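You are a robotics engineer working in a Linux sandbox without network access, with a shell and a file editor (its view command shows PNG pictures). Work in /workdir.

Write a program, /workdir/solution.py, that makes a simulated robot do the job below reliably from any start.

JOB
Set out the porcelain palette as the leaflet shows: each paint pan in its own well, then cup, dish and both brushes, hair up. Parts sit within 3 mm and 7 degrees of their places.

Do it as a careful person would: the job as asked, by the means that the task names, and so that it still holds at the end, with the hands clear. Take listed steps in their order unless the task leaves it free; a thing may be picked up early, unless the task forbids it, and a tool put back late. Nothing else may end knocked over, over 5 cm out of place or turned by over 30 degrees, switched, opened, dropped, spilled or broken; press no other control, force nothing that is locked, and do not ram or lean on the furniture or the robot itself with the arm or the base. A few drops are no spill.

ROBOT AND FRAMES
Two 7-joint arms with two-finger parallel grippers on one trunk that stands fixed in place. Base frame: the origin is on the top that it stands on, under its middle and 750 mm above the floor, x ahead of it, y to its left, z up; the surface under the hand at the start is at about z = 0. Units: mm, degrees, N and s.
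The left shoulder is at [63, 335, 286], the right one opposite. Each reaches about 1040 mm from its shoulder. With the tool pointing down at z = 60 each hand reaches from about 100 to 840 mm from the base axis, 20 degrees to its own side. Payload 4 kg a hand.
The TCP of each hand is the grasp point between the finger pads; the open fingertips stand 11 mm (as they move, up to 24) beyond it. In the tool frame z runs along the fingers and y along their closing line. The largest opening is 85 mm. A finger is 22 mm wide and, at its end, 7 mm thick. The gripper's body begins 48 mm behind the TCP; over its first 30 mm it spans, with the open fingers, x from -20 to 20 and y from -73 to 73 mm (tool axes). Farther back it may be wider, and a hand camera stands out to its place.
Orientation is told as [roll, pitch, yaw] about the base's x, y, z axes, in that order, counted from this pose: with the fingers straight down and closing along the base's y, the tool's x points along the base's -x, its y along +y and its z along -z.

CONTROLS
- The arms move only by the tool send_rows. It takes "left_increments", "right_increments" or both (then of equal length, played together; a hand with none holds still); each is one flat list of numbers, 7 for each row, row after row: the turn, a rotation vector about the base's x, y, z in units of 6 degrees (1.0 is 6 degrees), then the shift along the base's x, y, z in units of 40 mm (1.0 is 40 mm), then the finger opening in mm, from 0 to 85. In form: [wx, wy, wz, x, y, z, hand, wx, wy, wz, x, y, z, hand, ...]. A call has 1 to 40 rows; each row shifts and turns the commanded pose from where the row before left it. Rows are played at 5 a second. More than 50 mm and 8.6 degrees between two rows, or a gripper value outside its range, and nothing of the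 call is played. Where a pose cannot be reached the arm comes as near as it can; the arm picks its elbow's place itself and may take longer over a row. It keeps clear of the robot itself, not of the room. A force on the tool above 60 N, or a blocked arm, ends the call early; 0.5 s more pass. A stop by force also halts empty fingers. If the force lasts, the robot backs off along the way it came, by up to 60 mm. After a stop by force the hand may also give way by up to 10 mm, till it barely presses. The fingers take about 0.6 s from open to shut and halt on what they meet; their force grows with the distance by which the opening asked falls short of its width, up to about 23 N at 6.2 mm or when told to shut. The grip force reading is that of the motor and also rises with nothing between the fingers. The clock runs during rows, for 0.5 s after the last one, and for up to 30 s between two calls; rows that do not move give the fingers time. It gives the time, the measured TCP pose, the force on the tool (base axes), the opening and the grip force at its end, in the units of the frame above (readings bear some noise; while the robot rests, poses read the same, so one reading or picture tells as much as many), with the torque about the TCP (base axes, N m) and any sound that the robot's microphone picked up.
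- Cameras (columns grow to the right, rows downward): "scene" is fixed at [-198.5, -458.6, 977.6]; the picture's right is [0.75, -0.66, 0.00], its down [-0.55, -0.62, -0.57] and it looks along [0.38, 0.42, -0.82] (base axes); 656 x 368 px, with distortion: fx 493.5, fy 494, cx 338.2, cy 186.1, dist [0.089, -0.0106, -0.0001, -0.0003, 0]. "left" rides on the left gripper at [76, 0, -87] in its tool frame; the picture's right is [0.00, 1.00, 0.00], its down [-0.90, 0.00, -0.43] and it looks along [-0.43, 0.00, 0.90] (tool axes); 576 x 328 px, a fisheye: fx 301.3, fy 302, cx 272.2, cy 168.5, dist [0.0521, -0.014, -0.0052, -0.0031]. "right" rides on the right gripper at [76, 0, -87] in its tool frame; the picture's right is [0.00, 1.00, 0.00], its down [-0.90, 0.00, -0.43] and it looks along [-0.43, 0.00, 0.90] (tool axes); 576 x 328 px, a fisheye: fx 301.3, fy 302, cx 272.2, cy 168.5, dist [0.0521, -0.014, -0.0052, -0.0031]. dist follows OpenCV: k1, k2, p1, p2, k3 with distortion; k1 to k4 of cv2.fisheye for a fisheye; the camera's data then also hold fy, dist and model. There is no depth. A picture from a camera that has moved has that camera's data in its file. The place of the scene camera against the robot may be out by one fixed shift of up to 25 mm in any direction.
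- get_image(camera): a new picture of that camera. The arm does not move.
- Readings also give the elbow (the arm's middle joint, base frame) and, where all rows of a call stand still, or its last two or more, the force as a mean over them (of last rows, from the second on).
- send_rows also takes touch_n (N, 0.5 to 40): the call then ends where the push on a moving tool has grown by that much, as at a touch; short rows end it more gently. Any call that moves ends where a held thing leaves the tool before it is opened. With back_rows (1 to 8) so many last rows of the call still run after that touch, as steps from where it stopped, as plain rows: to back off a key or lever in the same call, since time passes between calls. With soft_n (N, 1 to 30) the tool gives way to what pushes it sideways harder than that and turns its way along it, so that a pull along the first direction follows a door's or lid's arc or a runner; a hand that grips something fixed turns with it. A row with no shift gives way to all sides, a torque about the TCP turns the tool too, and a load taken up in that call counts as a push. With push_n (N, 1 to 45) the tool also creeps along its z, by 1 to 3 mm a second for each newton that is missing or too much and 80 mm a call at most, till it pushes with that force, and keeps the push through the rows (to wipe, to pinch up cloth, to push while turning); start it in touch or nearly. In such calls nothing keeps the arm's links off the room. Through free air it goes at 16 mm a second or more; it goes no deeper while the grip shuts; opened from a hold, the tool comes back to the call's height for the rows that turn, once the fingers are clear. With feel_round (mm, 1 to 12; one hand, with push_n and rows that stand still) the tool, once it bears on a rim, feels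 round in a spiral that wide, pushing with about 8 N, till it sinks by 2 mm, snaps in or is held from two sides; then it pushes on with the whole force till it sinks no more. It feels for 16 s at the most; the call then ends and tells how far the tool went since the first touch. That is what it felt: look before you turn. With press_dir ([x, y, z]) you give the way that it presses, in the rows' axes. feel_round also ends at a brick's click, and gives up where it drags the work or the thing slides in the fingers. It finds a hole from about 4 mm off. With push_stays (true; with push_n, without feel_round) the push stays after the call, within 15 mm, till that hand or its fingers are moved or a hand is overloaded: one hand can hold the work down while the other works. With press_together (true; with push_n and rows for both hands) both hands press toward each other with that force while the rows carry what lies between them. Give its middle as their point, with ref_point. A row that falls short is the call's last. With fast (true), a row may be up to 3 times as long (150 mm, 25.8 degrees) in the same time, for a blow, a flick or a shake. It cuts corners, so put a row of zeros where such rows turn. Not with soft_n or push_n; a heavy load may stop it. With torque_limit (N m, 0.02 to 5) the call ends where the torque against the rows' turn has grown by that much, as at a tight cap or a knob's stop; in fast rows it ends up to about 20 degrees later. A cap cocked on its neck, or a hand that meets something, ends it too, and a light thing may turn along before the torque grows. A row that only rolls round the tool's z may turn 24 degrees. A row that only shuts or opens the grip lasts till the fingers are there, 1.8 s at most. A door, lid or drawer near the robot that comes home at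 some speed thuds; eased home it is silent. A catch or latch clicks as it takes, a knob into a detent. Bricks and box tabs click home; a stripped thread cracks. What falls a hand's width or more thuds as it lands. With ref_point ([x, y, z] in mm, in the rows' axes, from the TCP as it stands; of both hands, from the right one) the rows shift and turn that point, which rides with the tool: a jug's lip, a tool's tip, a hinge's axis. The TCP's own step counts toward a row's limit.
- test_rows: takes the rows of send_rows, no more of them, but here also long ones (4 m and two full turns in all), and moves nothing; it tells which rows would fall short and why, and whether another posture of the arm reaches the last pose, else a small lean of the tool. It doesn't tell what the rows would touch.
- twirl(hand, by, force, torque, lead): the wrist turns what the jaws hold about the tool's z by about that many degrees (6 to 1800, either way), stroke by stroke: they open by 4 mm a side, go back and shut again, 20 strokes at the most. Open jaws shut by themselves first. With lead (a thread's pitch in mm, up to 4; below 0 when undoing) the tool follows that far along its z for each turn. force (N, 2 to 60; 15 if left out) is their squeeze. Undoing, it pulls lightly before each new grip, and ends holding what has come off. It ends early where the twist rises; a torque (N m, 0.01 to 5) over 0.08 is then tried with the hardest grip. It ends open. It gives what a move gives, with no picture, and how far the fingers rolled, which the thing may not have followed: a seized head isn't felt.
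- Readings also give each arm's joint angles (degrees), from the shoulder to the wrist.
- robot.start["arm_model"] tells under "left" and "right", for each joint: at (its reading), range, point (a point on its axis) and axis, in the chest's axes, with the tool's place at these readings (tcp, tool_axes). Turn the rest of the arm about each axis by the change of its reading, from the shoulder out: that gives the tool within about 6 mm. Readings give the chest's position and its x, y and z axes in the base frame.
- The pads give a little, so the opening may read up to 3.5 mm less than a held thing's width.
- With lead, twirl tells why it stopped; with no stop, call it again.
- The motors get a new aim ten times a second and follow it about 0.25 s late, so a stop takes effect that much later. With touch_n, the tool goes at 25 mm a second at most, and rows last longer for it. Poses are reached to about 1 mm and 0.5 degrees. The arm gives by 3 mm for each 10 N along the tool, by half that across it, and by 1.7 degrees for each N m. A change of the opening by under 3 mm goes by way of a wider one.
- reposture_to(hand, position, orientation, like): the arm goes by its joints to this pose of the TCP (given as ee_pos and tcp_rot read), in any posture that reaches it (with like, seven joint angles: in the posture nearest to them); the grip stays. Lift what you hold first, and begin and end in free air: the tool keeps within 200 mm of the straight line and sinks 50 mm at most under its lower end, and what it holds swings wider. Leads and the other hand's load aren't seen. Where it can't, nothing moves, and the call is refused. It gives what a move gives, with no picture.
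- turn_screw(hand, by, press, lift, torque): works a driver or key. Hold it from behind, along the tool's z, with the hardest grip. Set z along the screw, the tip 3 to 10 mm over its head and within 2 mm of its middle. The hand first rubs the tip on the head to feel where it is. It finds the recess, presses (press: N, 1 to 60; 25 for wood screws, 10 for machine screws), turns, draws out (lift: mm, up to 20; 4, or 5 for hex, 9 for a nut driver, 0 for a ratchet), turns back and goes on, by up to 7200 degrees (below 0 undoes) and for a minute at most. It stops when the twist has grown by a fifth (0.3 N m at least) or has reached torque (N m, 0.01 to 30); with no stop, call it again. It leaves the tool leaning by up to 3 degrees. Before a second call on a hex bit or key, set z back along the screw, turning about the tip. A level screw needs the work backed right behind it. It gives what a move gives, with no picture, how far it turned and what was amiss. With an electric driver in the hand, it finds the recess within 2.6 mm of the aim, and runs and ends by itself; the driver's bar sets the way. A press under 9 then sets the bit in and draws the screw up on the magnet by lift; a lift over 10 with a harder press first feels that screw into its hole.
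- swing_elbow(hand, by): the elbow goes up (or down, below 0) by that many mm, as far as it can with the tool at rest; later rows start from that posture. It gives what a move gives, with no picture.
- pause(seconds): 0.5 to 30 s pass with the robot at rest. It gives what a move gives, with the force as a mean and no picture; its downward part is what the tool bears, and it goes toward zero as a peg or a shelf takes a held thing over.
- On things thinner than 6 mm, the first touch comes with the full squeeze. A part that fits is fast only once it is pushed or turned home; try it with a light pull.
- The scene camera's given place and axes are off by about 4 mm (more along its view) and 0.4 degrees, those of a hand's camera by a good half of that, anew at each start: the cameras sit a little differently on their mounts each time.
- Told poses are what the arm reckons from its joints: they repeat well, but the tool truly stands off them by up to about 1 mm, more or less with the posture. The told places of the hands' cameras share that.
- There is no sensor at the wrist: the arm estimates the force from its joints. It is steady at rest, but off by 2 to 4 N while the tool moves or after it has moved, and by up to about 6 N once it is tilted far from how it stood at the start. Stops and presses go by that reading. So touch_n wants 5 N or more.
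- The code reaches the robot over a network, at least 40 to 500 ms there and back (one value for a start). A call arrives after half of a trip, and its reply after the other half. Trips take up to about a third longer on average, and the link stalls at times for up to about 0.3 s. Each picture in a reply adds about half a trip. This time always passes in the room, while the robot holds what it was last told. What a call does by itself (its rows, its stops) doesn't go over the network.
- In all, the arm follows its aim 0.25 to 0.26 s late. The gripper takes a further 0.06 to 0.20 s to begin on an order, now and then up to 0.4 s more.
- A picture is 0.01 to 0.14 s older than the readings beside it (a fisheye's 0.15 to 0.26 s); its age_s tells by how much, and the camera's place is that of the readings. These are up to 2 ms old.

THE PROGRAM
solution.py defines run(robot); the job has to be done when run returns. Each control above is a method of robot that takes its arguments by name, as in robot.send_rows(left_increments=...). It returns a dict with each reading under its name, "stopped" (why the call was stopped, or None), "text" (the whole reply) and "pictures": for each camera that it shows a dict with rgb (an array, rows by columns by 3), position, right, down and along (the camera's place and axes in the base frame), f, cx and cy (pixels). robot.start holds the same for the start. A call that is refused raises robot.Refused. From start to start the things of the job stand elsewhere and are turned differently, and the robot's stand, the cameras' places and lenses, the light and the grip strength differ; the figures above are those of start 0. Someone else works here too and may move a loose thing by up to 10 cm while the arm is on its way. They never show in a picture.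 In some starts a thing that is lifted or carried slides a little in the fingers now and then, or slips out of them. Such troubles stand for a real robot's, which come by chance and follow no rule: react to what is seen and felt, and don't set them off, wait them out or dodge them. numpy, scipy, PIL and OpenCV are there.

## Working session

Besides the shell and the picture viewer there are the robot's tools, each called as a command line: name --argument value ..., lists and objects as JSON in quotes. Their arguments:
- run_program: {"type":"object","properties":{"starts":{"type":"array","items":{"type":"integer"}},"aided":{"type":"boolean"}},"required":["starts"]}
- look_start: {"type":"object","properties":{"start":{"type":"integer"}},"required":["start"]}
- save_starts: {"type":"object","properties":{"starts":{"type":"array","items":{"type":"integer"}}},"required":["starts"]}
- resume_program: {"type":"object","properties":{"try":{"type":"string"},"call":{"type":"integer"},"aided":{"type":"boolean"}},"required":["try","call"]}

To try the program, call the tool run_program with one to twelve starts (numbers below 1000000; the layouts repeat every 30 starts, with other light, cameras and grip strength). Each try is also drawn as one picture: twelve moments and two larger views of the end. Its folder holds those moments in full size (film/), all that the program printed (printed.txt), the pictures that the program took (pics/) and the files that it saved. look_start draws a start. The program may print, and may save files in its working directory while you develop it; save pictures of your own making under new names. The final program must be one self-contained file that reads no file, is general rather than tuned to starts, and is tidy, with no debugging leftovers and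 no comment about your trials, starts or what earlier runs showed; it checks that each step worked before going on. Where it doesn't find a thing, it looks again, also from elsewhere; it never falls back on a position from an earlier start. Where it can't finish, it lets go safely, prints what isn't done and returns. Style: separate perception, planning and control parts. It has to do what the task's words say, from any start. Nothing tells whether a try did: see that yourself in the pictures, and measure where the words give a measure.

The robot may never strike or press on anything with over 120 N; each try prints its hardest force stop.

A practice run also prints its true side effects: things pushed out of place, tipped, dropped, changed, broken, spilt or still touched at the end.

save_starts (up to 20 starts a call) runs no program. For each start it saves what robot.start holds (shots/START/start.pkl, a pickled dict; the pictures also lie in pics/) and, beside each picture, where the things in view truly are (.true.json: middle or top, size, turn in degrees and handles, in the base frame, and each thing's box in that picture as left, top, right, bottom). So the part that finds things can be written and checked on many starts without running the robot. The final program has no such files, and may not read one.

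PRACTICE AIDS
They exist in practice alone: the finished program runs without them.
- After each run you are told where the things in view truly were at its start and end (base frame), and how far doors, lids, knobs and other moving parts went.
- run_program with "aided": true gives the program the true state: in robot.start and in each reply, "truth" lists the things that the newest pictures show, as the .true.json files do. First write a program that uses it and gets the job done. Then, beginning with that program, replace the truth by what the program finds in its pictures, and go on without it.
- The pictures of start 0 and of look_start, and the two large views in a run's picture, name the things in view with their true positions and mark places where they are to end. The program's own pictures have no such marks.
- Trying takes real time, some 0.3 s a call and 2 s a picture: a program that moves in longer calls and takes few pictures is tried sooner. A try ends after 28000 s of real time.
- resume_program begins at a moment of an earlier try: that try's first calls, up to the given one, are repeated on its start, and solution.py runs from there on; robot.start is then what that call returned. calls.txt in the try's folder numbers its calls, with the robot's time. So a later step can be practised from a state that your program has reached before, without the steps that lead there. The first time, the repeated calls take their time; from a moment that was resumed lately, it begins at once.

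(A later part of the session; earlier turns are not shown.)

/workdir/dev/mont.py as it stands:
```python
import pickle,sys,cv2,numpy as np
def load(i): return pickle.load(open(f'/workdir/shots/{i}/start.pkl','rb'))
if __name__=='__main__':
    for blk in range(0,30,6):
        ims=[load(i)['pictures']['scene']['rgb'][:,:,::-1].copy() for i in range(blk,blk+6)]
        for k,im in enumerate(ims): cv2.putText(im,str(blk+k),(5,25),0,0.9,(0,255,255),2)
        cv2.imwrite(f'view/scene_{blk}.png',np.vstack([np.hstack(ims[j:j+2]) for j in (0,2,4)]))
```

```bash
cd /workdir; cat > dev/explore_base.py <<'E'
import numpy as np, time, pickle
from scipy.spatial.transform import Rotation as Rot
DOWN=np.diag([-1.,1,-1])
def rot(rpy): return Rot.from_euler('xyz',rpy,degrees=True).as_matrix()@DOWN
class H:
    def __init__(s,robot,side):
        s.r=robot; s.side=side; s.last=robot.start
        s.p=np.array(robot.start[side+'_ee_pos']); s.R=rot(robot.start[side+'_tcp_rot']); s.g=85
    def go(s,p,R=None,g=None,step=40,ang=8,hold=0,**kw):
        p=np.array(p,float); R=s.R if R is None else R; g=s.g if g is None else g
        rv=Rot.from_matrix(R@s.R.T).as_rotvec(degrees=True); d=p-s.p
        n=max(1,int(np.ceil(max(np.linalg.norm(d)/step,np.linalg.norm(rv)/ang))))
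        rows=[list(rv/n/6)+list(d/n/40)+[g]]*n+[[0]*6+[g]]*hold
        t=time.time()
        o=s.r.send_rows(**{s.side+'_increments':[float(v) for r in rows for v in r]},**kw)
        s.p,s.R,s.g=p,R,g; s.last=o
        print(s.side,n,'rows',o['time_s'],'want',p.round(1),'got',o[s.side+'_ee_pos'],o[s.side+'_tcp_rot'],o[s.side+'_joint angles'],'F',o[s.side+'_contact_force'],'w',o[s.side+'_grip_width'],o[s.side+'_gripper_force'],o['stopped'],list(o.get('pictures',{})),round(time.time()-t,2))
        return o
    def pic(s):
        return s.r.get_image(camera=s.side)
E
cat dev/explore_base.py > solution.py; cat >> solution.py <<'E'
def run(robot):
    print(robot.start.keys()); print([m for m in dir(robot) if not m.startswith('_')])
    T={t['name']:t for t in robot.start['truth']['things']} if isinstance(robot.start['truth'],dict) else {t['name']:t for t in robot.start['truth']}
    print(T.keys())
    L=H(robot,'left'); R=H(robot,'right')
    o=R.go([400,-450,300]); print(o['text']); print(o.keys())
    c=np.array(T['porcelain palette']['centre'][:2])
    def view(h,tgt,yaw,dist,tilt=0):
        Rm=rot([0,0,yaw])@Rot.from_euler('y',tilt,degrees=True).as_matrix()
        al=Rm@np.array([-0.43,0,0.9]); cam=np.array(tgt)-al*dist
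        h.go(cam-Rm@np.array([76,0,-87]),Rm,hold=2); return h.pic()
    o=view(L,[*c,15],0,300); print(o['text'],o.keys())
    view(L,[*c,15],0,300,25)
    view(L,[*c,15],45,280)
    view(L,[*c,15],90,300)
    view(L,[*c,15],90,300,25)
    view(L,[*c,15],135,280)
    view(L,[*c,15],180,280)
    view(L,[c[0]+40,c[1]-80,15],180,200)
    view(L,[c[0]+40,c[1]-80,15],90,200)
    view(L,[c[0],c[1]-70,15],90,200)
    view(L,[c[0],c[1]+70,15],90,200)
    view(L,[c[0]-20,c[1]+70,15],20,180)
    view(L,[c[0]-20,c[1]-70,15],20,180)
    view(L,T['pink paint pan']['centre'],20,170)
    view(L,T['mixing dish']['centre'],60,190)
    view(L,T['water cup']['centre'],60,200)
    L.go([400,400,250])
    b=T['red mop brush']['centre']
    y=-30
    view(R,[b[0],b[1]+25,20],y,260)
    view(R,[b[0],b[1]+25,20],-90,220)
    view(R,[b[0],b[1]+25,20],-90,220,-25)
E
```

```text
(no output)
```

run_program --starts '[3]' --aided true

```text
start 3: the program ran to its end; ended at 63 s after 40 calls; force stops 0; side effects: none; picture: runs/004_start3/film.png
truly, at the start (base frame, mm): porcelain palette middle [388.0, 62.0, 23.0], turned -91.0 degrees; yellow paint pan middle [264.0, -421.0, 8.0], turned -7.0 degrees; orange paint pan middle [223.0, 62.0, 8.0], turned 54.0 degrees; red paint pan middle [302.0, -147.0, 8.0], turned 118.0 degrees; pink paint pan middle [252.0, 164.0, 8.0], turned -9.0 degrees; purple paint pan middle [138.0, 327.0, 8.0], turned -95.0 degrees; blue paint pan middle [384.0, -198.0, 8.0], turned 154.0 degrees; teal paint pan middle [227.0, -22.0, 8.0], turned -50.0 degrees; green paint pan middle [456.0, -293.0, 8.0], turned 105.0 degrees; ochre paint pan middle [464.0, -125.0, 8.0], turned 108.0 degrees; brown paint pan middle [182.0, -113.0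, 8.0], turned -173.0 degrees; grey paint pan middle [412.0, 320.0, 8.0], turned -68.0 degrees; black paint pan middle [546.0, 248.0, 8.0], turned 31.0 degrees; water cup middle [450.0, 384.0, 25.0], turned -71.0 degrees; mixing dish middle [187.0, 217.0, 10.0], turned -108.0 degrees; red mop brush middle [262.0, -311.0, 20.0], turned -95.0 degrees
truly, at the end (base frame, mm): porcelain palette middle [388.0, 62.0, 23.0], turned -91.0 degrees; yellow paint pan middle [264.0, -421.0, 8.0], turned -7.0 degrees; orange paint pan middle [223.0, 62.0, 8.0], turned 54.0 degrees; red paint pan middle [302.0, -147.0, 8.0], turned 118.0 degrees; pink paint pan middle [252.0, 164.0, 8.0], turned -9.0 degrees; purple paint pan middle [138.0, 327.0, 8.0], turned -95.0 degrees; blue paint pan middle [384.0, -198.0, 8.0], turned 154.0 degrees; teal paint pan middle [227.0, -22.0, 8.0], turned -50.0 degrees; green paint pan middle [456.0, -293.0, 8.0], turned 105.0 degrees; ochre paint pan middle [464.0, -125.0, 8.0], turned 108.0 degrees; brown paint pan middle [182.0, -113.0, 8.0], turned -173.0 degrees; grey paint pan middle [412.0, 320.0, 8.0], turned -68.0 degrees; black paint pan middle [546.0, 248.0, 8.0], turned 31.0 degrees; water cup middle [450.0, 384.0, 25.0], turned -71.0 degrees; mixing dish middle [187.0, 217.0, 10.0], turned -108.0 degrees; red mop brush middle [262.0, -311.0, 20.0], turned -95.0 degrees
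7.8, 5.5] F [-1.8, 0.5, 0.5] w 85.3 0.0 None [] 1.35
left 6 rows 22.8 want [432.4  62.  180. ] got [432.9, 61.7, 180.1] [0.0, 0.0, 180.0] [43.5, 27.6, 11.6, 95.4, -6.3, 57.7, -29.8] F [-0.3, -0.4, 2.6] w 85.3 0.0 None [] 1.41
left 3 rows 25.4 want [438. -18. 108.] got [438.5, -18.1, 107.9] [0.0, 0.0, 179.9] [48.6, 39.4, 10.0, 89.0, -8.0, 52.3, -35.8] F [-2.3, 1.2, 0.7] w 85.3 0.0 None [] 0.92
left 12 rows 29.7 want [428. -28. 108.] got [428.7, -28.4, 108.2] [-0.1, 0.0, 90.0] [36.2, 40.3, -13.1, 88.4, 10.7, 52.5, 37.3] F [-1.8, -0.5, 1.2] w 85.3 0.1 None [] 2.09
left 2 rows 32.0 want [388. -18. 108.] got [388.7, -17.7, 108.3] [-0.1, 0.0, 90.0] [37.8, 36.5, -13.4, 96.1, 10.7, 48.5, 34.2] F [-1.8, -1.7, 1.3] w 85.3 0.1 None [] 1.06
left 4 rows 34.8 want [388. 122. 108.] got [388.4, 121.8, 108.4] [-0.1, 0.0, 90.0] [21.3, 27.9, -14.8, 113.6, 10.8, 39.8, 47.2] F [-2.8, -0.4, -0.1] w 85.3 0.1 None [] 1.32
left 9 rows 38.5 want [366.7 131.5  90. ] got [367.1, 131.7, 90.0] [0.0, 0.0, 19.9] [8.2, 31.7, -33.7, 118.3, 28.3, 38.0, 99.4] F [-0.6, -0.1, 1.6] w 85.3 0.1 None [] 1.84
left 4 rows 41.2 want [366.7  -8.5  90. ] got [367.1, -8.5, 90.2] [0.0, 0.0, 19.9] [27.4, 39.6, -31.2, 100.9, 26.9, 47.1, 88.6] F [-0.7, 1.1, 1.2] w 85.3 0.0 None [] 1.24
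left 6 rows 44.3 want [254.7 165.   74. ] got [254.9, 165.3, 74.5] [0.0, 0.0, 19.9] [15.9, 24.1, -30.6, 138.7, 31.6, 23.4, 86.4] F [-1.4, 0.3, -0.3] w 85.3 0.1 None [] 1.37
left 5 rows 46.7 want [184.1 212.1  94. ] got [218.0, 189.6, 84.6] [0.2, 0.0, 40.7] [9.7, 20.1, -39.2, 144.9, 33.8, 23.0, 60.5] F [0.2, -0.8, -0.9] w 85.3 0.0 None [] 1.31
left 8 rows 50.2 want [445.  375.3 118. ] got [479.7, 353.4, 108.8] [0.1, 0.1, 41.1] [-31.6, 37.4, -42.3, 106.8, 32.8, 48.9, 111.6] F [-3.4, -0.9, 2.2] w 85.3 0.1 None [] 1.88
left 4 rows 52.6 want [400. 400. 250.] got [434.1, 377.6, 241.3] [0.0, -0.1, 41.1] [-47.3, 21.3, -53.4, 102.7, 18.8, 65.4, 126.7] F [-0.9, -0.8, 1.0] w 85.3 0.0 None [] 1.3
right 8 rows 57.2 want [ 231.  -268.1  167. ] got [231.4, -268.3, 167.1] [-0.1, 0.1, -29.9] [94.3, 44.1, 124.6, 142.7, -37.3, 70.7, -156.1] F [0.6, -0.5, -0.1] w 85.3 0.0 None [] 2.83
right 8 rows 60.7 want [ 262.  -267.4  131. ] got [262.5, -268.0, 131.2] [0.2, 0.0, -89.9] [60.3, 83.5, 139.8, 142.9, -43.8, 111.6, -175.0] F [0.8, 0.2, -1.2] w 85.3 0.0 None [] 1.95
right 4 rows 62.4 want [ 262.  -222.2  112.7] got [262.5, -268.0, 131.3] [0.2, 0.0, -89.8] [60.3, 83.5, 139.8, 142.9, -43.8, 111.6, -175.0] F [1.2, -0.5, -0.7] w 85.3 0.0 None [] 0.85
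```

```bash
cd /workdir; head -c 5000 runs/004_start3/printed.txt; ls runs/004_start3 runs/004_start3/pics | head -70; head -12 runs/004_start3/calls.txt
```

```text
dict_keys(['stopped', 'text', 'time_s', 'left_ee_pos', 'left_tcp_rot', 'left_contact_force', 'left_ft_torque', 'left_grip_width', 'left_gripper_force', 'left_joint angles', 'left_elbow', 'right_ee_pos', 'right_tcp_rot', 'right_contact_force', 'right_ft_torque', 'right_grip_width', 'right_gripper_force', 'right_joint angles', 'right_elbow', 'chest position', 'chest axes', 'truth', 'pictures', 'arm_model'])
['Refused', 'start']
dict_keys(['porcelain palette', 'yellow paint pan', 'orange paint pan', 'red paint pan', 'pink paint pan', 'purple paint pan', 'blue paint pan', 'teal paint pan', 'green paint pan', 'ochre paint pan', 'brown paint pan', 'grey paint pan', 'black paint pan', 'water cup', 'mixing dish', 'red mop brush'])
right 4 rows 2.3 want [ 400. -450.  300.] got [400.4, -450.2, 299.8] [0.0, 0.0, 0.1] [32.4, 12.6, 64.0, 100.4, -11.7, 74.3, -145.6] F [-0.1, -0.6, -0.5] w 85.3 0.0 None [] 0.91
time_s: 2.3
left_ee_pos: [438.3, 138.6, 291.5]
left_tcp_rot: [0.0, 0.0, 0.0]
left_contact_force: [-1.0, 0.2, 0.7]
left_ft_torque: [-0.04, -0.11, 0.01]
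left_grip_width: 85.3
left_gripper_force: 0.0
left_joint angles: [-4.1, 22.6, -44.6, 88.1, 16.2, 75.9, 137.8]
left_elbow: [217.0, 348.0, 675.9]
right_ee_pos: [400.4, -450.2, 299.8]
right_tcp_rot: [0.0, 0.0, 0.1]
right_contact_force: [-0.1, -0.6, -0.5]
right_ft_torque: [0.06, 0.07, 0.03]
right_grip_width: 85.3
right_gripper_force: 0.0
right_joint angles: [32.4, 12.6, 64.0, 100.4, -11.7, 74.3, -145.6]
right_elbow: [146.8, -285.0, 695.0]
right joints allow a turn about the tool's z of: [80.0, -330.0]
chest position: [0.1, -0.0, 285.9]
chest axes: [[1.0, 0.0, 0.0], [0.0, 1.0, 0.0], [0.0, 0.0, 1.0]]
dict_keys(['stopped', 'text', 'time_s', 'left_ee_pos', 'left_tcp_rot', 'left_contact_force', 'left_ft_torque', 'left_grip_width', 'left_gripper_force', 'left_joint angles', 'left_elbow', 'right_ee_pos', 'right_tcp_rot', 'right_contact_force', 'right_ft_torque', 'right_grip_width', 'right_gripper_force', 'right_joint angles', 'right_elbow', "right joints allow a turn about the tool's z of", 'chest position', 'chest axes', 'truth', 'pictures'])
left 4 rows 4.4 want [335.  62. 198.] got [334.8, 62.3, 198.2] [0.0, 0.0, 0.0] [11.2, 23.6, -44.6, 106.4, 19.5, 57.9, 116.1] F [0.2, -0.4, 0.1] w 85.3 0.0 None [] 1.51
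taken dict_keys(['stopped', 'text', 'taken', 'truth', 'pictures'])
left 4 rows 7.1 want [417.3  62.  203.3] got [417.6, 61.9, 202.9] [0.1, 25.1, 0.1] [7.3, 47.1, -43.4, 72.7, 12.7, 88.8, 132.3] F [-1.2, 1.3, 2.1] w 85.3 0.0 None [] 1.08
left 7 rows 10.5 want [356.6  30.6 180. ] got [356.9, 30.9, 180.4] [0.1, 0.2, 44.9] [23.8, 26.5, -29.8, 101.5, 15.2, 56.1, 75.5] F [-1.5, -0.6, 2.8] w 85.3 0.0 None [] 1.78
left 6 rows 13.6 want [388.   9. 198.] got [388.1, 8.7, 198.3] [0.2, 0.3, 89.9] [31.6, 27.7, -18.4, 92.9, 9.3, 60.9, 37.5] F [-0.6, 0.6, 2.4] w 85.3 0.1 None [] 1.1
left 4 rows 16.4 want [388.   91.3 203.3] got [387.8, 91.6, 203.4] [0.1, 25.1, 89.9] [-13.5, 20.0, -40.0, 115.3, -16.2, 40.0, 78.1] F [-2.0, -1.2, -0.1] w 85.3 0.1 None [] 1.15
left 7 rows 19.7 want [419.4  30.6 180. ] got [419.5, 30.5, 180.3] [-0.3, 0.2, 134.8] [40.3, 28.3, 0.7, 93.6, 0.0, 57.8, 5.5] F [-1.8, 0.5, 0.5] w 85.3 0.0 None [] 1.35
left 6 rows 22.8 want [432.4  62.  180. ] got [432.9, 61.7, 180.1] [0.0, 0.0, 180.0] [43.5, 27.6, 11.6, 95.4, -6.3, 57.7, -29.8] F [-0.3, -0.4, 2.6] w 85.3 0.0 None [] 1.41
left 3 rows 25.4 want [438. -18. 108.] got [438.5, -18.1, 107.9] [0.0, 0.0, 179.9] [48.6, 39.4, 10.0, 89.0, -8.0, 52.3, -35.8] F [-2.3, 1.2, 0.7] w 85.3 0.0 None [] 0.92
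left 12 rows 29.7 want [428. -28. 108.] got [428.7, -28.4, 108.2] [-0.1, 0.0, 90.0] [36.2, 40.3, -13.1, 88.4, 10.7, 52.5, 37.3] F [-1.8, -0.5, 1.2] w 85.3 0.1 None [] 2.09
left 2 rows 32.0 want [388. -18. 108.] got [388.7, -17.7, 108.3] [-0.1, 0.0, 90.0] [37.8, 36.5, -13.4, 96.1, 10.7, 48.5, 34.2] F [-1.8, -1.7, 1.3] w 85.3 0.1 None [] 1.06
left 4 rows 34.8 want [388. 122. 108.] got [388.4, 121.8, 108.4] [-0.1, 0.0, 90.0] [21.3, 27.9, -14.8, 113.6, 10.8, 39.8, 47.2] F [-2.8, -0.4, -0.1] w 85.3 0.1 None [] 1.32
left 9 rows 38.5 want [366.7 131.5  90. ] got [367.1, 131.7, 90.0] [0.0, 0.0, 19.9] [8.2, 31.7, -33.7, 118.3, 28.3, 38.0, 99.4] F [-0.6, -0.1, 1.6] w 85.3 0.1 None [] 1.84
left 4 rows 41.2 want [366.7  -8.5  90. ] got [367.1, -8.5, 90.2] [0.0, 0.0, 19.9] [27.4, 39.6, -31.2, 100.9, 26.9, 47.1, 88.6] F [-0.7, 1.1, 1.2] w 85.3 0.0 None [] 1.24
left 6 rows 44.3 want [254.7 165.   74. ] got [254.9, 165.3, 74.5] [0.0, 0.0, 19.9] [15.9, 24.1, -30.6, 138.7, 31.6, 23.4, 86.4] F [-1.4, 0.3, -0.3] w 85.3 0.1 None [] 1.37
left 5 rows 46.7 want [184.1 212.1  94. ] got [218.0, 189.6, 84.6] [0.2, 0.0, 40.7] [9.7, 20.1, -39.2, 144.9, 33.8, 23.0, 60.5] F [0.2, -0.8, -0.9] w 85.3 0.0 None [] 1.31
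left 8 rows 50.2 want [445.  375.3 118. ] got [479.7, 353.4, 108.8] [0.1, 0.1, 41.1] [-31.6, 37.4, -42.3, 106.8, 32.8, 48.9, 111.6] F [-3.4, -0.9, 2.2] w 85.3 0.1 None [] 1.88
left 4 rows 52.6 want [400. 400. 250.] got [434.1, 377.6, 241.3] [0.0, -0.1, 4runs/004_start3:
calls.txt
film
film.png
pics
printed.txt
solution.py

runs/004_start3/pics:
000_left.json
000_left.png
000_right.json
000_right.png
000_scene.json
000_scene.png
003_left.json
003_left.png
006_left.json
006_left.png
008_left.json
008_left.png
011_left.json
011_left.png
013_left.json
013_left.png
016_left.json
016_left.png
018_left.json
018_left.png
021_left.json
021_left.png
023_left.json
023_left.png
026_left.json
026_left.png
028_left.json
028_left.png
031_left.json
031_left.png
033_left.json
033_left.png
036_left.json
036_left.png
038_left.json
038_left.png
041_left.json
041_left.png
045_right.json
045_right.png
047_right.json
047_right.png
050_right.json
050_right.png
1 2.3 s send_rows
2 4.4 s send_rows
3 4.8 s get_image
4 7.1 s send_rows
5 7.5 s get_image
6 10.5 s send_rows
7 10.9 s get_image
8 13.6 s send_rows
9 14.0 s get_image
10 16.4 s send_rows
11 16.8 s get_image
12 19.7 s send_rows
```

View /workdir/runs/004_start3/film.png

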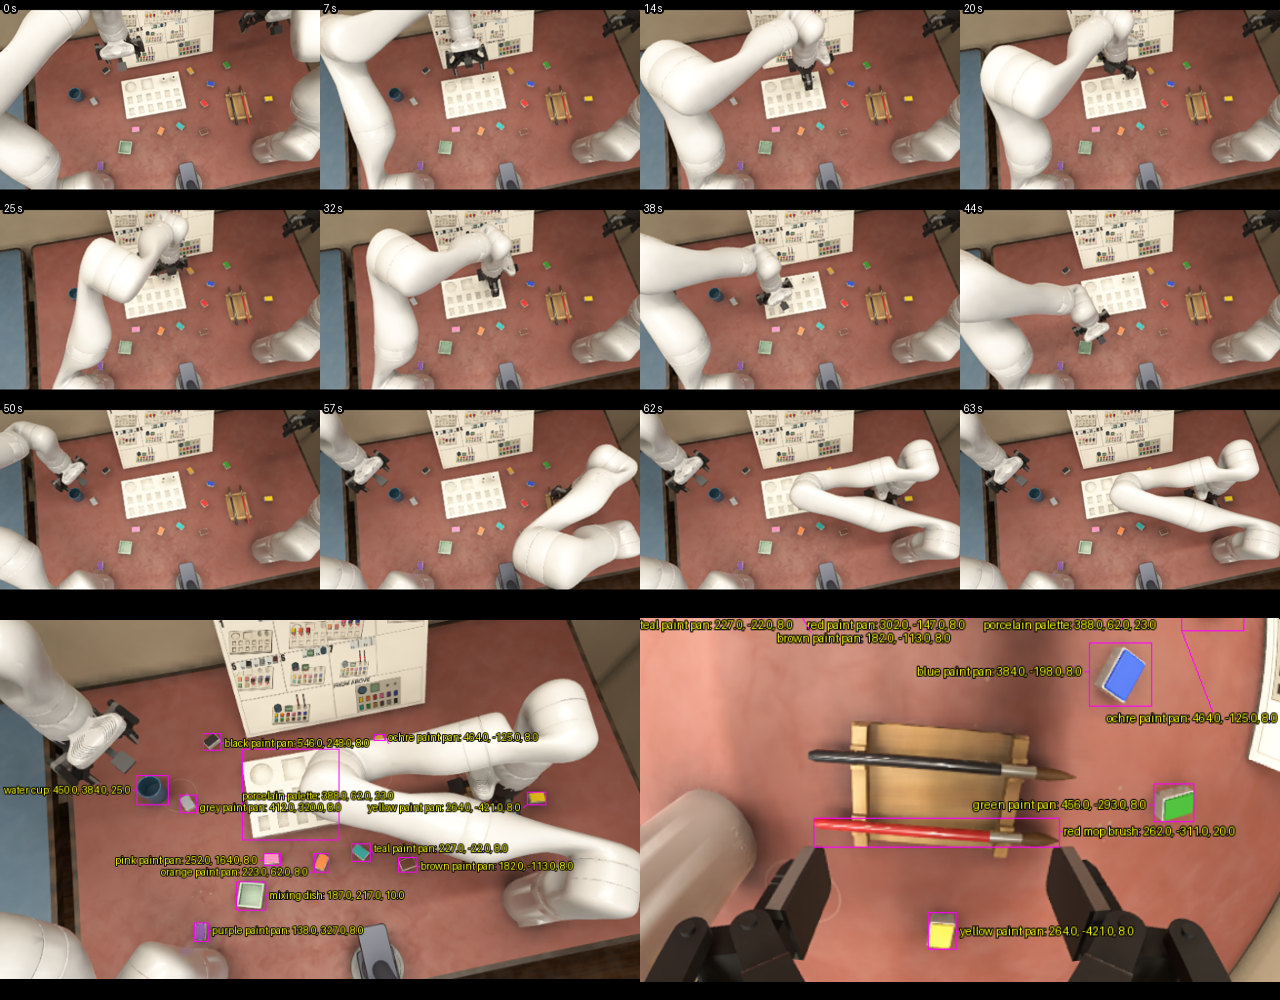

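```bash
cd /workdir; cat > dev/sheet.py <<'E'
import sys,cv2,numpy as np,glob,os
def sheet(ims,out,cols=3,scale=1.0,labels=None):
    ims=[cv2.resize(i,None,fx=scale,fy=scale,interpolation=cv2.INTER_CUBIC) if scale!=1 else i.copy() for i in ims]
    h=max(i.shape[0] for i in ims); w=max(i.shape[1] for i in ims)
    rows=(len(ims)+cols-1)//cols
    S=np.zeros((rows*h,cols*w,3),np.uint8)
    for k,i in enumerate(ims):
        if labels: cv2.putText(i,str(labels[k]),(3,14),0,0.5,(0,0,0),3); cv2.putText(i,str(labels[k]),(3,14),0,0.5,(0,255,255),1)
        S[k//cols*h:k//cols*h+i.shape[0],k%cols*w:k%cols*w+i.shape[1]]=i
    cv2.imwrite(out,S)
if __name__=='__main__':
    out,cols,scale=sys.argv[1],int(sys.argv[2]),float(sys.argv[3])
    fs=sys.argv[4:]
    sheet([cv2.imread(f) for f in fs],out,cols,scale,[os.path.basename(f)[:-4] for f in fs])
E
python3 dev/sheet.py view/a.png 3 1 runs/004_start3/pics/0{03,06,11,13,16,21,23,26,28,33,36,38}_left.png
```

```text
(no output)
```

View /workdir/view/a.png

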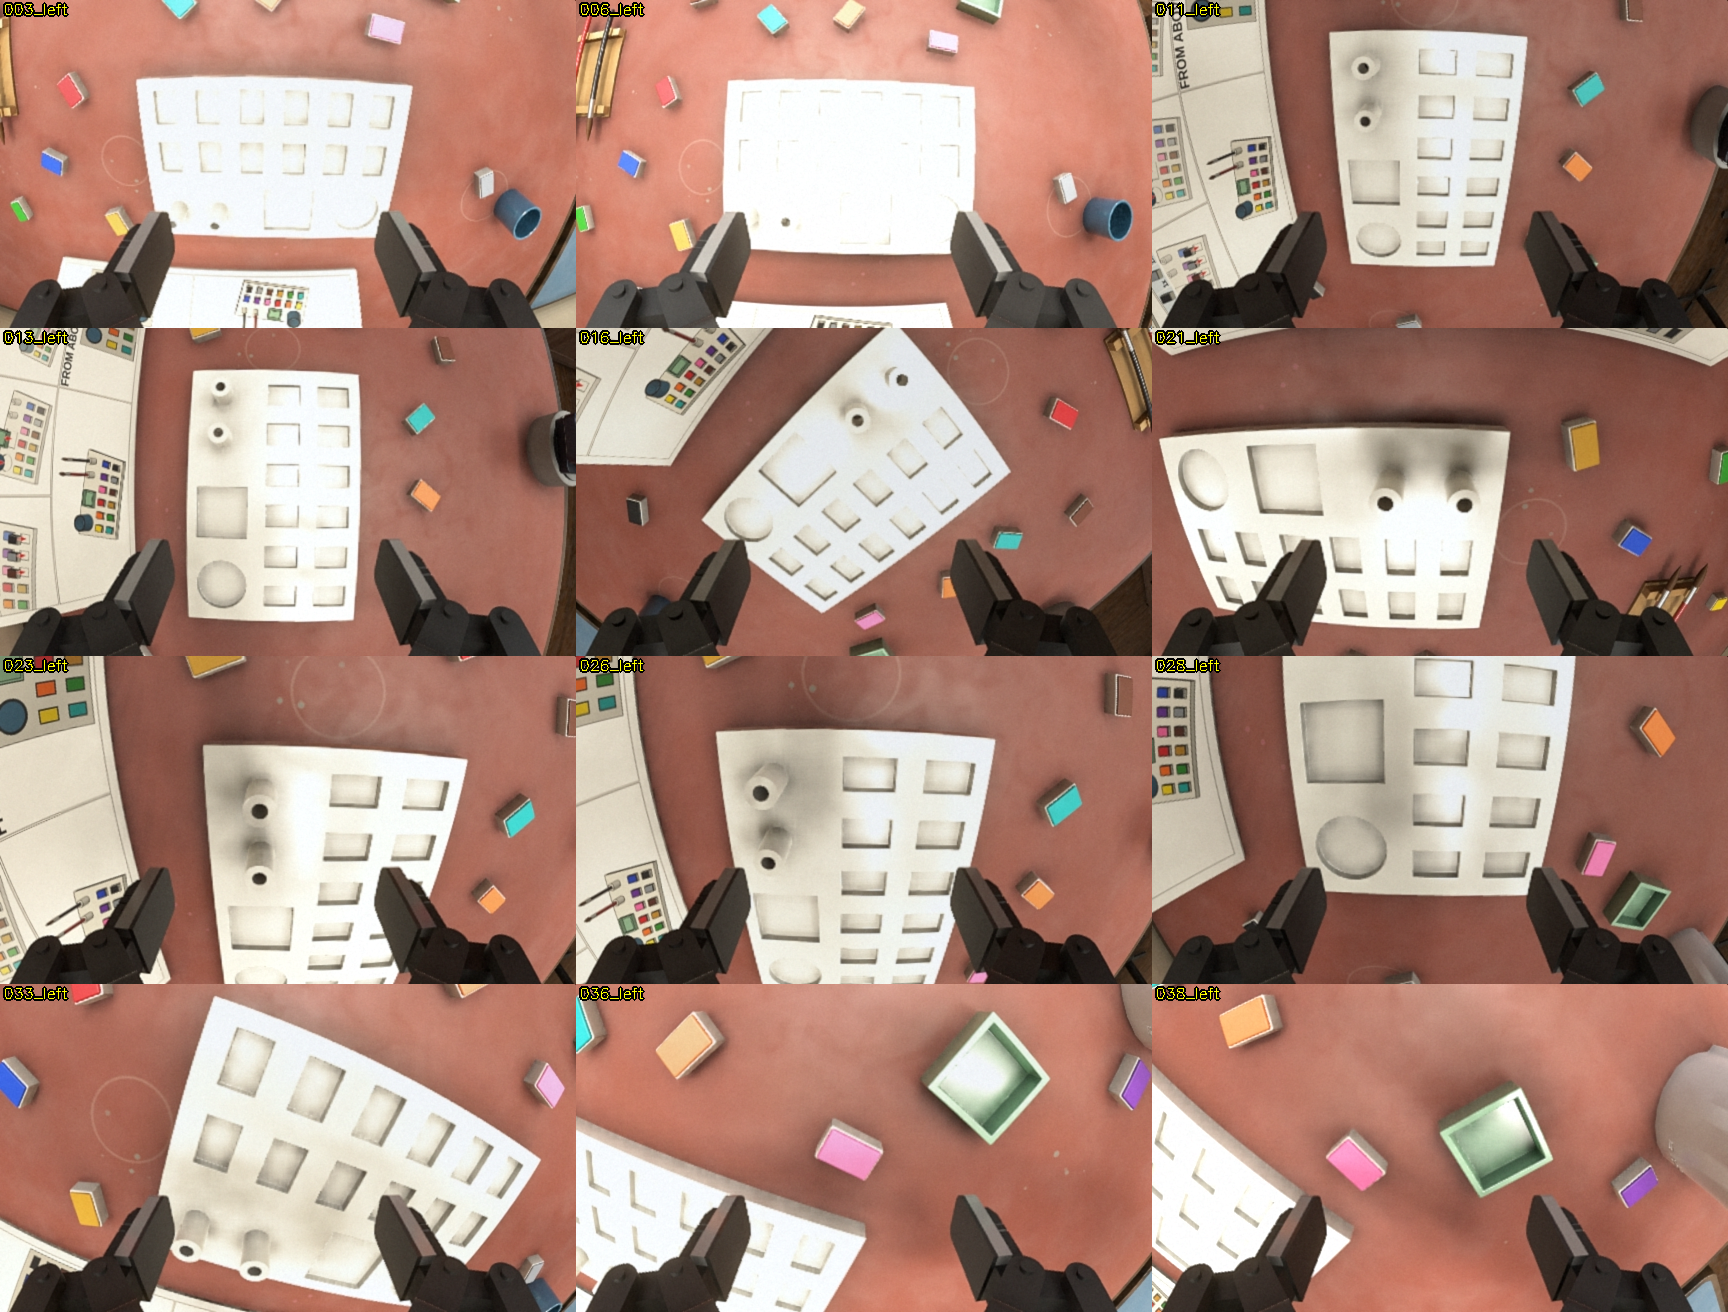

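```bash
cd /workdir; cat > dev/cam.py <<'E'
import json,cv2,numpy as np
class Cam:
    def __init__(s,j,rgb=None):
        s.pos=np.array(j['position'],float); M=np.array([j['right'],j['down'],j['along']],float).T
        u,_,vt=np.linalg.svd(M); s.R=u@vt; s.j=j; s.rgb=rgb
    def proj(s,P):
        q=(np.asarray(P,float)-s.pos)@s.R; j=s.j; k=j['dist']
        r=np.hypot(q[...,0],q[...,1])+1e-9; th=np.arctan2(r,q[...,2])
        td=th*(1+k[0]*th**2+k[1]*th**4+k[2]*th**6+k[3]*th**8)
        return np.stack([j['cx']+j['f']*td*q[...,0]/r,j['cy']+j['fy']*td*q[...,1]/r],-1)
def load(path):
    return Cam(json.load(open(path+'.json')),cv2.imread(path+'.png')[:,:,::-1].copy())
def ortho(c,org,yaw,z,hw,hh,res):
    xs=np.arange(-hw,hw+1e-6,res); ys=np.arange(hh,-hh-1e-6,-res); X,Y=np.meshgrid(xs,ys)
    a=np.radians(yaw); P=np.stack([org[0]+X*np.cos(a)-Y*np.sin(a),org[1]+X*np.sin(a)+Y*np.cos(a),0*X+z],-1)
    uv=c.proj(P).astype(np.float32)
    return cv2.remap(c.rgb,uv[...,0],uv[...,1],cv2.INTER_CUBIC)
E
python3 - <<'E'
import sys; sys.path.insert(0,'dev')
from cam import *; from sheet import sheet
ims=[]
for n in ('013','021','028','033'):
    c=load(f'runs/004_start3/pics/{n}_left')
    o=ortho(c,(388,62),-91,14,140,100,1/3)[:,:,::-1].copy()
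    for x in range(-140,141,20):
        cv2.line(o,((x+140)*3,0),((x+140)*3,600),(255,0,0) if x else (0,0,255),1)
    for y in range(-100,101,20):
        cv2.line(o,(0,(100-y)*3),(840,(100-y)*3),(255,0,0) if y else (0,0,255),1)
    ims.append(o)
sheet(ims,'view/a.png',2)
E
```

```text
(no output)
```

View /workdir/view/a.png

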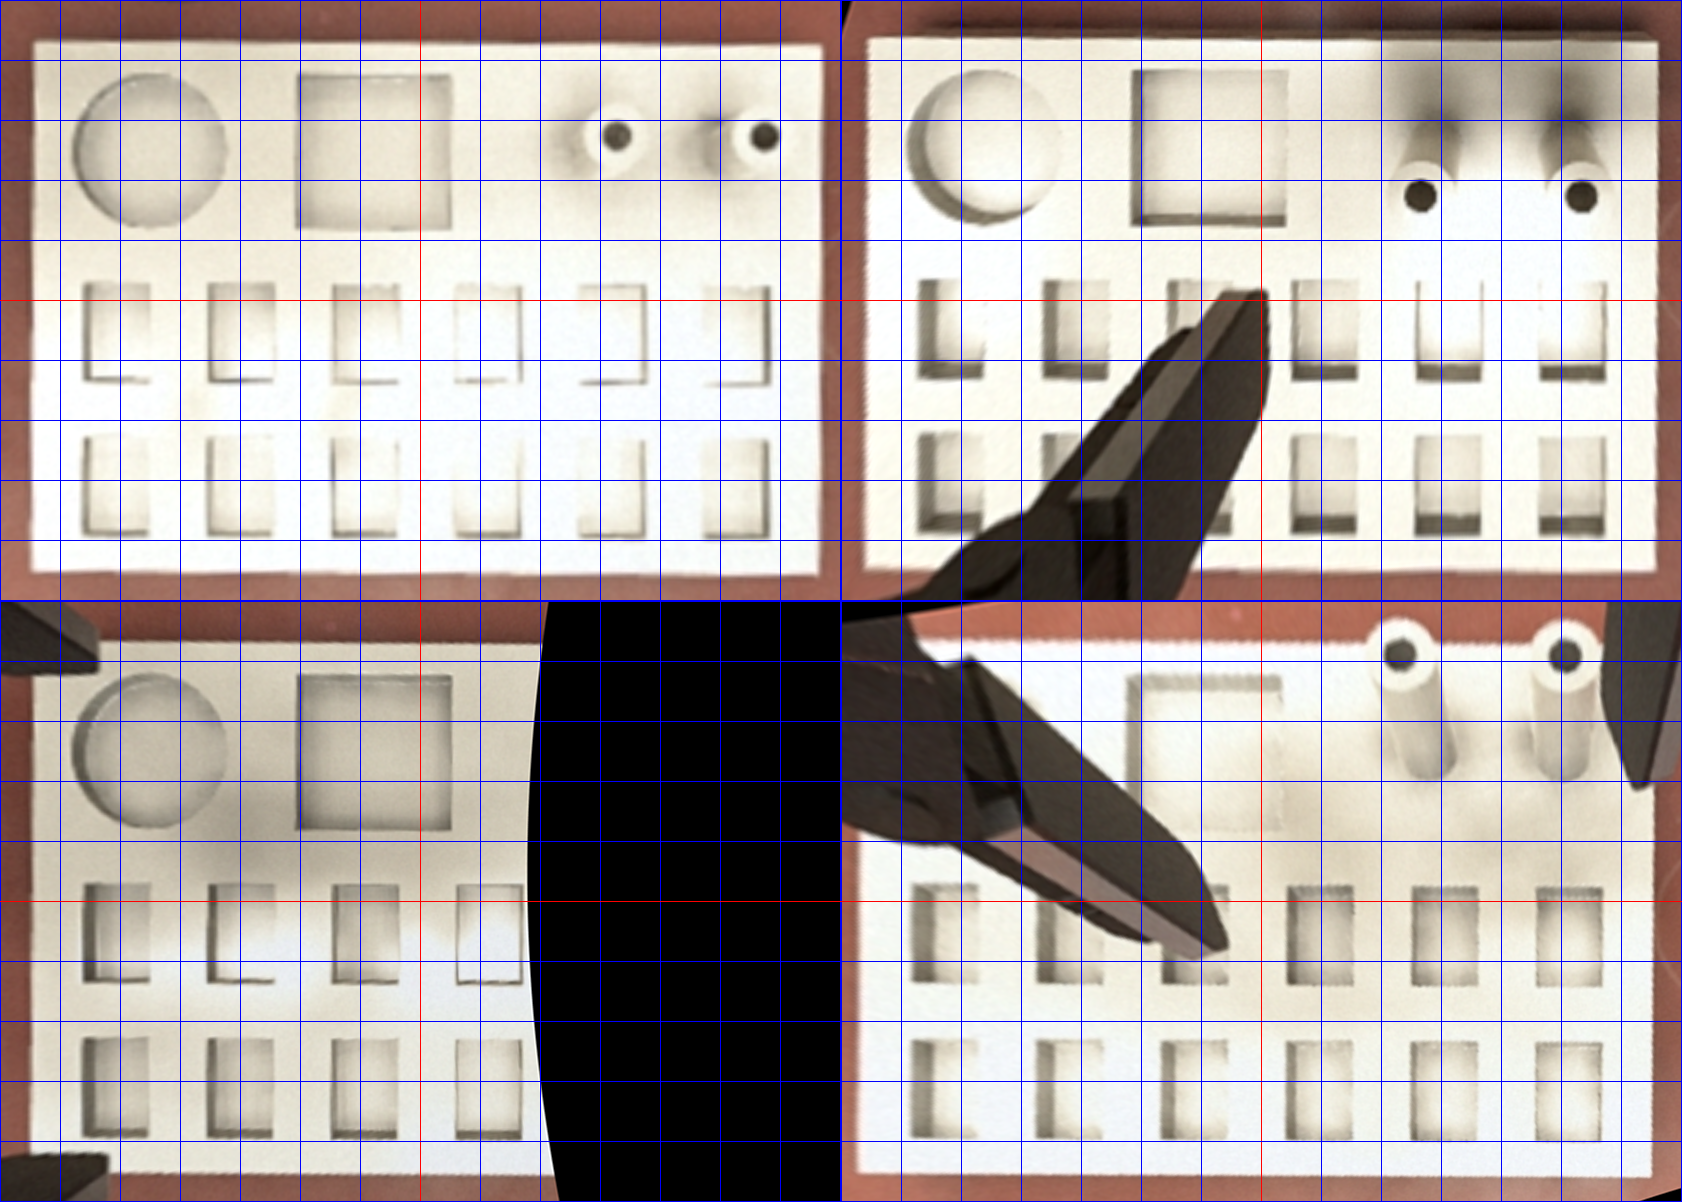

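```bash
cd /workdir; python3 - <<'E'
import sys,json; sys.path.insert(0,'dev')
from mont import *
from explore_base import rot
from scipy.spatial.transform import Rotation as Rot
np.set_printoptions(suppress=True,precision=2,linewidth=200)
for i in range(5):
    s=load(i); out=[]
    for side in ('left','right'):
        p=s['pictures'][side]; R=rot(s[side+'_tcp_rot'])
        M=np.array([p['right'],p['down'],p['along']]).T
        out+=[R.T@(p['position']-np.array(s[side+'_ee_pos'])),(R.T@M)[:,2]*100,p['cx'],p['cy'],p['dist'][0]]
    print(i,*out)
D=[]
for i in range(30):
    th={}
    for c in ('scene','left','right'):
        for t in json.load(open(f'/workdir/shots/{i}/pics/000_{c}.true.json'))['things']: th[t['name']]=t
    for n,t in th.items():
        c=np.array(t['centre'][:2])
        for b,nm in (((60,330),'L'),((60,-330),'R'),((0,0),'pole')):
            d=np.linalg.norm(c-b)
            if d<(200 if nm!='pole' else 150): D.append((round(d),nm,i,n.split()[0],t['centre'][:2]))
for d in sorted(D): print(*d,end=' | ')
print(len(D))
E
python3 dev/sheet.py view/a.png 2 1.4 runs/004_start3/pics/0{41_left,45_right,47_right,38_left}.png
```

```text
0 [ 76.5    0.33 -86.54] [-43.02  -0.1   90.27] 272.2 168.5 0.0521 [ 74.3   -0.27 -86.2 ] [-43.01  -0.13  90.28] 272.2 168.5 0.0521
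1 [ 76.05  -1.23 -86.93] [-42.94   0.06  90.32] 272.2 168.5 0.0521 [ 76.4   1.3 -86.2] [-42.87   0.06  90.34] 272.2 168.5 0.0521
2 [ 76.5  -0.8 -86.6] [-43.1   -0.11  90.24] 272.2 168.5 0.0521 [ 75.65   1.4  -86.03] [-43.1   -0.08  90.24] 272.2 168.5 0.0521
3 [ 76.6  -0.3 -86.8] [-43.02   0.1   90.27] 272.2 168.5 0.0521 [ 76.75   1.13 -85.03] [-42.96   0.03  90.31] 272.2 168.5 0.0521
4 [ 76.6    0.85 -86.8 ] [-42.97  -0.16  90.3 ] 272.2 168.5 0.0521 [ 74.35   0.1  -85.93] [-42.99  -0.04  90.29] 272.2 168.5 0.0521
78 L 3 purple [138.0, 327.0] | 78 L 29 teal [56.0, 252.0] | 84 L 18 orange [107.0, 260.0] | 85 L 23 grey [110.0, 399.0] | 88 R 21 brown [148.0, -335.0] | 89 L 6 purple [76.0, 418.0] | 90 L 0 black [76.0, 241.0] | 99 L 14 pink [147.0, 282.0] | 100 L 25 grey [129.0, 258.0] | 103 L 20 purple [119.0, 245.0] | 104 L 8 black [111.0, 239.0] | 108 pole 8 ochre [104.0, 29.0] | 109 pole 9 blue [109.0, -2.0] | 115 L 28 black [163.0, 381.0] | 119 pole 28 green [98.0, 68.0] | 121 pole 20 green [97.0, -72.0] | 122 pole 6 yellow [119.0, 26.0] | 123 pole 13 purple [116.0, 40.0] | 124 pole 15 ochre [122.0, 21.0] | 126 L 10 orange [171.0, 270.0] | 126 L 17 water [114.0, 216.0] | 126 L 19 mixing [110.0, 214.0] | 127 L 15 orange [137.0, 431.0] | 134 pole 8 yellow [125.0, -47.0] | 138 L 15 teal [179.0, 261.0] | 140 pole 24 brown [139.0, 12.0] | 141 L 16 pink [119.0, 202.0] | 142 R 9 yellow [199.0, -358.0] | 148 R 5 ochre [172.0, -426.0] | 151 L 2 purple [118.0, 191.0] | 151 L 7 water [209.0, 356.0] | 152 L 22 mixing [117.0, 189.0] | 152 R 13 green [198.0, -394.0] | 153 R 0 yellow [134.0, -196.0] | 154 L 17 pink [208.0, 288.0] | 155 L 20 water [151.0, 456.0] | 156 L 25 black [216.0, 330.0] | 156 L 28 orange [180.0, 230.0] | 157 L 11 mixing [157.0, 206.0] | 158 L 11 pink [216.0, 308.0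] | 158 L 12 orange [180.0, 227.0] | 163 R 24 green [187.0, -432.0] | 163 R 24 red [223.0, -333.0] | 165 L 21 water [222.0, 298.0] | 165 R 26 red [136.0, -184.0] | 165 R 27 brown [215.0, -386.0] | 166 L 29 purple [173.0, 451.0] | 167 R 4 ochre [191.0, -226.0] | 169 L 14 black [188.0, 220.0] | 170 L 3 mixing [187.0, 217.0] | 171 L 5 black [224.0, 281.0] | 172 L 23 pink [209.0, 244.0] | 173 L 10 purple [192.0, 218.0] | 173 L 15 water [229.0, 368.0] | 173 R 5 brown [219.0, -263.0] | 176 R 16 red [227.0, -275.0] | 177 L 18 black [215.0, 244.0] | 179 L 9 purple [185.0, 458.0] | 179 L 28 pink [217.0, 417.0] | 181 L 1 pink [216.0, 422.0] | 181 L 21 teal [159.0, 178.0] | 182 L 1 teal [191.0, 204.0] | 182 L 5 water [136.0, 165.0] | 183 R 2 red [243.0, -321.0] | 185 L 24 orange [240.0, 289.0] | 186 L 19 black [232.0, 259.0] | 188 L 13 mixing [164.0, 173.0] | 188 R 28 ochre [170.0, -177.0] | 189 L 14 teal [134.0, 156.0] | 189 R 29 green [153.0, -165.0] | 190 L 18 water [222.0, 430.0] | 191 R 14 red [250.0, -350.0] | 192 R 15 green [196.0, -195.0] | 195 L 16 mixing [211.0, 454.0] | 195 R 2 green [126.0, -146.0] | 197 L 26 purple [243.0, 402.0] | 197 R 25 yellow [245.0, -262.0] | 198 R 18 green [199.0, -189.0] | 198 R 22 ochre [243.0, -255.0] | 79
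```

View /workdir/view/a.png

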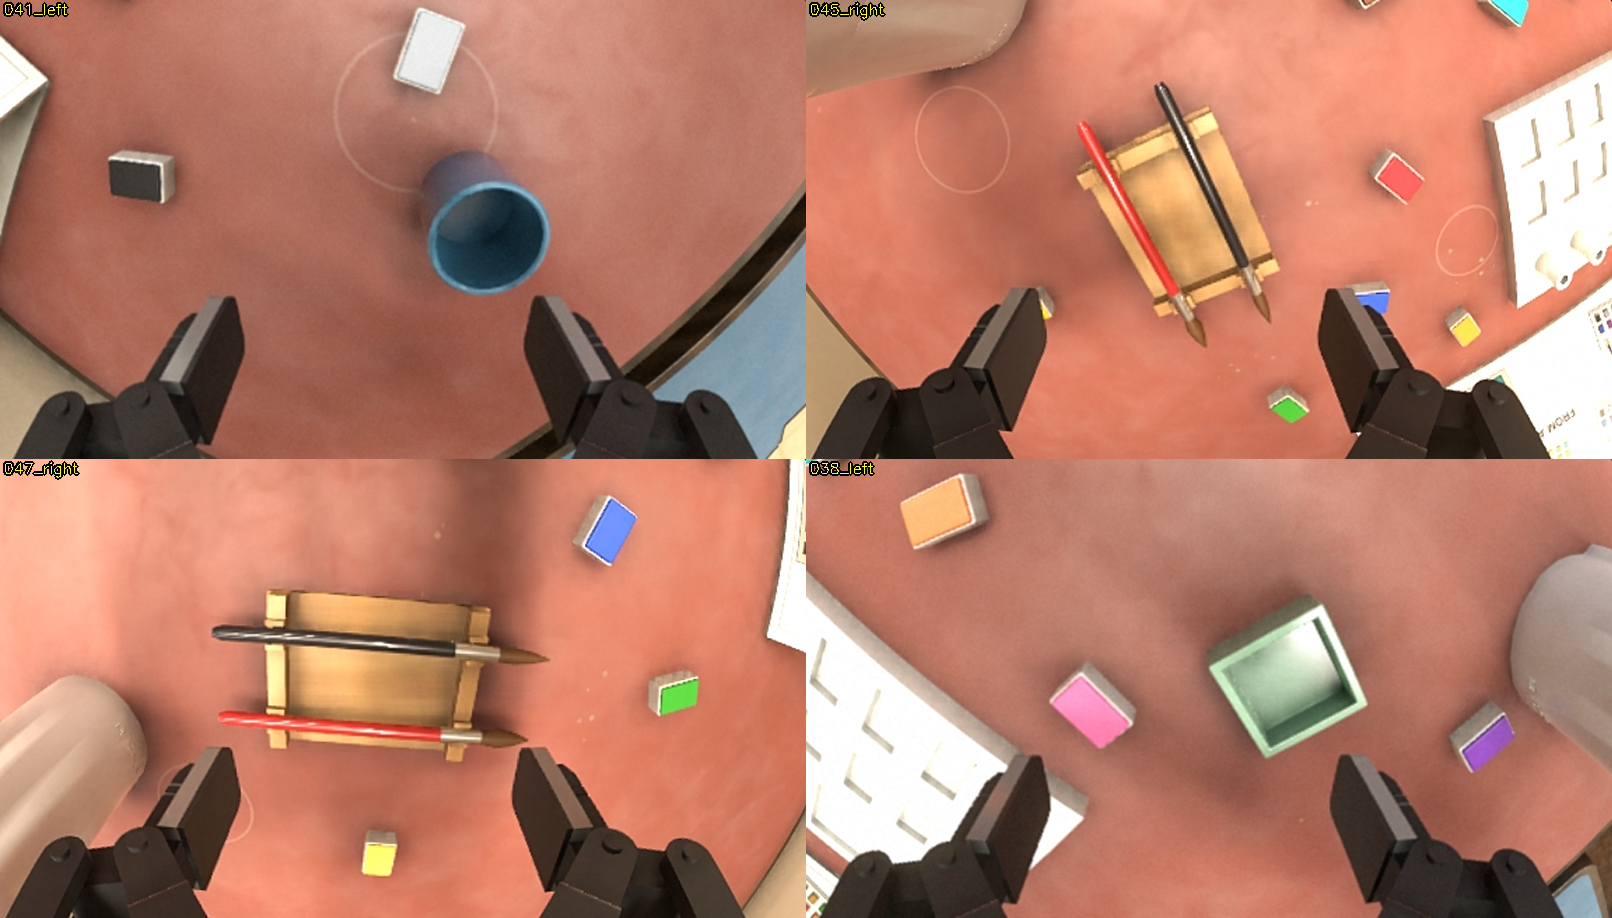

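```bash
cd /workdir; cat dev/explore_base.py > solution.py; cat >> solution.py <<'E'
def rpy(R): return [float(v) for v in Rot.from_matrix(R@DOWN).as_euler('xyz',degrees=True)]
def tool(yaw,tilt=0): return rot([0,0,yaw])@Rot.from_euler('y',tilt,degrees=True).as_matrix()
def run(robot):
    T={t['name']:t for t in robot.start['truth']['things']} if isinstance(robot.start['truth'],dict) else {t['name']:t for t in robot.start['truth']}
    L=H(robot,'left'); R=H(robot,'right')
    def rep(h,p,Rm,like):
        t=time.time()
        try:
            o=robot.reposture_to(hand=h.side,position=[float(v) for v in p],orientation=rpy(Rm),like=like)
            h.p=np.array(p,float); h.R=Rm
            print('REP',o['time_s'],o[h.side+'_ee_pos'],o[h.side+'_tcp_rot'],o[h.side+'_joint angles'],o['stopped'],round(time.time()-t,1)); return o
        except robot.Refused as e: print('REFUSED',e)
    def test(h,poses,g=40):
        rows=[]; p,Rm=h.p,h.R
        for q,Q in poses:
            rows+=list(Rot.from_matrix(Q@Rm.T).as_rotvec(degrees=True)/6)+list((np.array(q)-p)/40)+[g]; p,Rm=np.array(q),Q
        t=time.time()
        o=robot.test_rows(**{h.side+'_increments':[float(v) for v in rows]})
        print('TEST',{k:v for k,v in o.items() if k not in('truth','text')},o['text'],round(time.time()-t,1))
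    o=rep(L,[400,400,350],tool(170),[-10,15,0,80,0,80,0]); print(o['text'][:200])
    o=rep(R,[400,-300,350],tool(180),[0,15,0,80,0,80,0])
    test(R,[([300,100,150],tool(200))])
    test(R,[([300,100,150],tool(200)),([138,327,150],tool(265)),([138,327,30],tool(265))])
    for tilt in (10,20,30,40):
        Q=tool(175,-tilt); print(tilt,Q[:,2].round(2))
        test(R,[([300,100,150],tool(200)),([200,300,120],Q),([138,327,100],Q),([138,327,30],Q)])
    for tilt in (20,30,40,50):
        Q=tool(175,-tilt)
        test(L,[([250,330,150],Q),([138,327,100],Q),([138,327,30],Q)])
    test(R,[([104,29,150],tool(270)),([104,29,30],tool(270))])
    test(R,[([104,29,150],tool(180)),([104,29,30],tool(180))])
    test(R,[([70,0,150],tool(180)),([70,0,30],tool(180))])
    # pan
    t=T['red paint pan']; c=np.array(t['centre'],float); Q=tool(t['yaw']+90)
    R.go([c[0],c[1],100],Q,g=45,hold=1); R.pic()
    R.go([c[0],c[1],32],hold=1); R.pic()
    R.go([c[0],c[1],32],g=0); R.pic()
    R.go([c[0],c[1],90],hold=1); R.pic()
    a=np.radians(-91); M=np.array([[np.cos(a),-np.sin(a)],[np.sin(a),np.cos(a)]])
    w=np.array([388,62])+M@np.array([-20.5,-10.5])
    R.go([w[0],w[1],75],tool(179),hold=1); R.pic()
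    R.go([w[0],w[1],58],hold=1); R.pic()
    o=R.go([w[0],w[1],36],step=4,touch_n=6); print(o['text']); R.pic()
    o=robot.send_rows(right_increments=[0,0,0,0,0,0,0]*2,push_n=8,feel_round=3); print(o['text'])
    R.pic()
    R.p=np.array(o['right_ee_pos'])
    R.go(R.p,g=32); R.pic()
    R.go(R.p+[0,0,60],hold=1); R.pic()
    robot.get_image(camera='scene')
E
```

```text
(no output)
```

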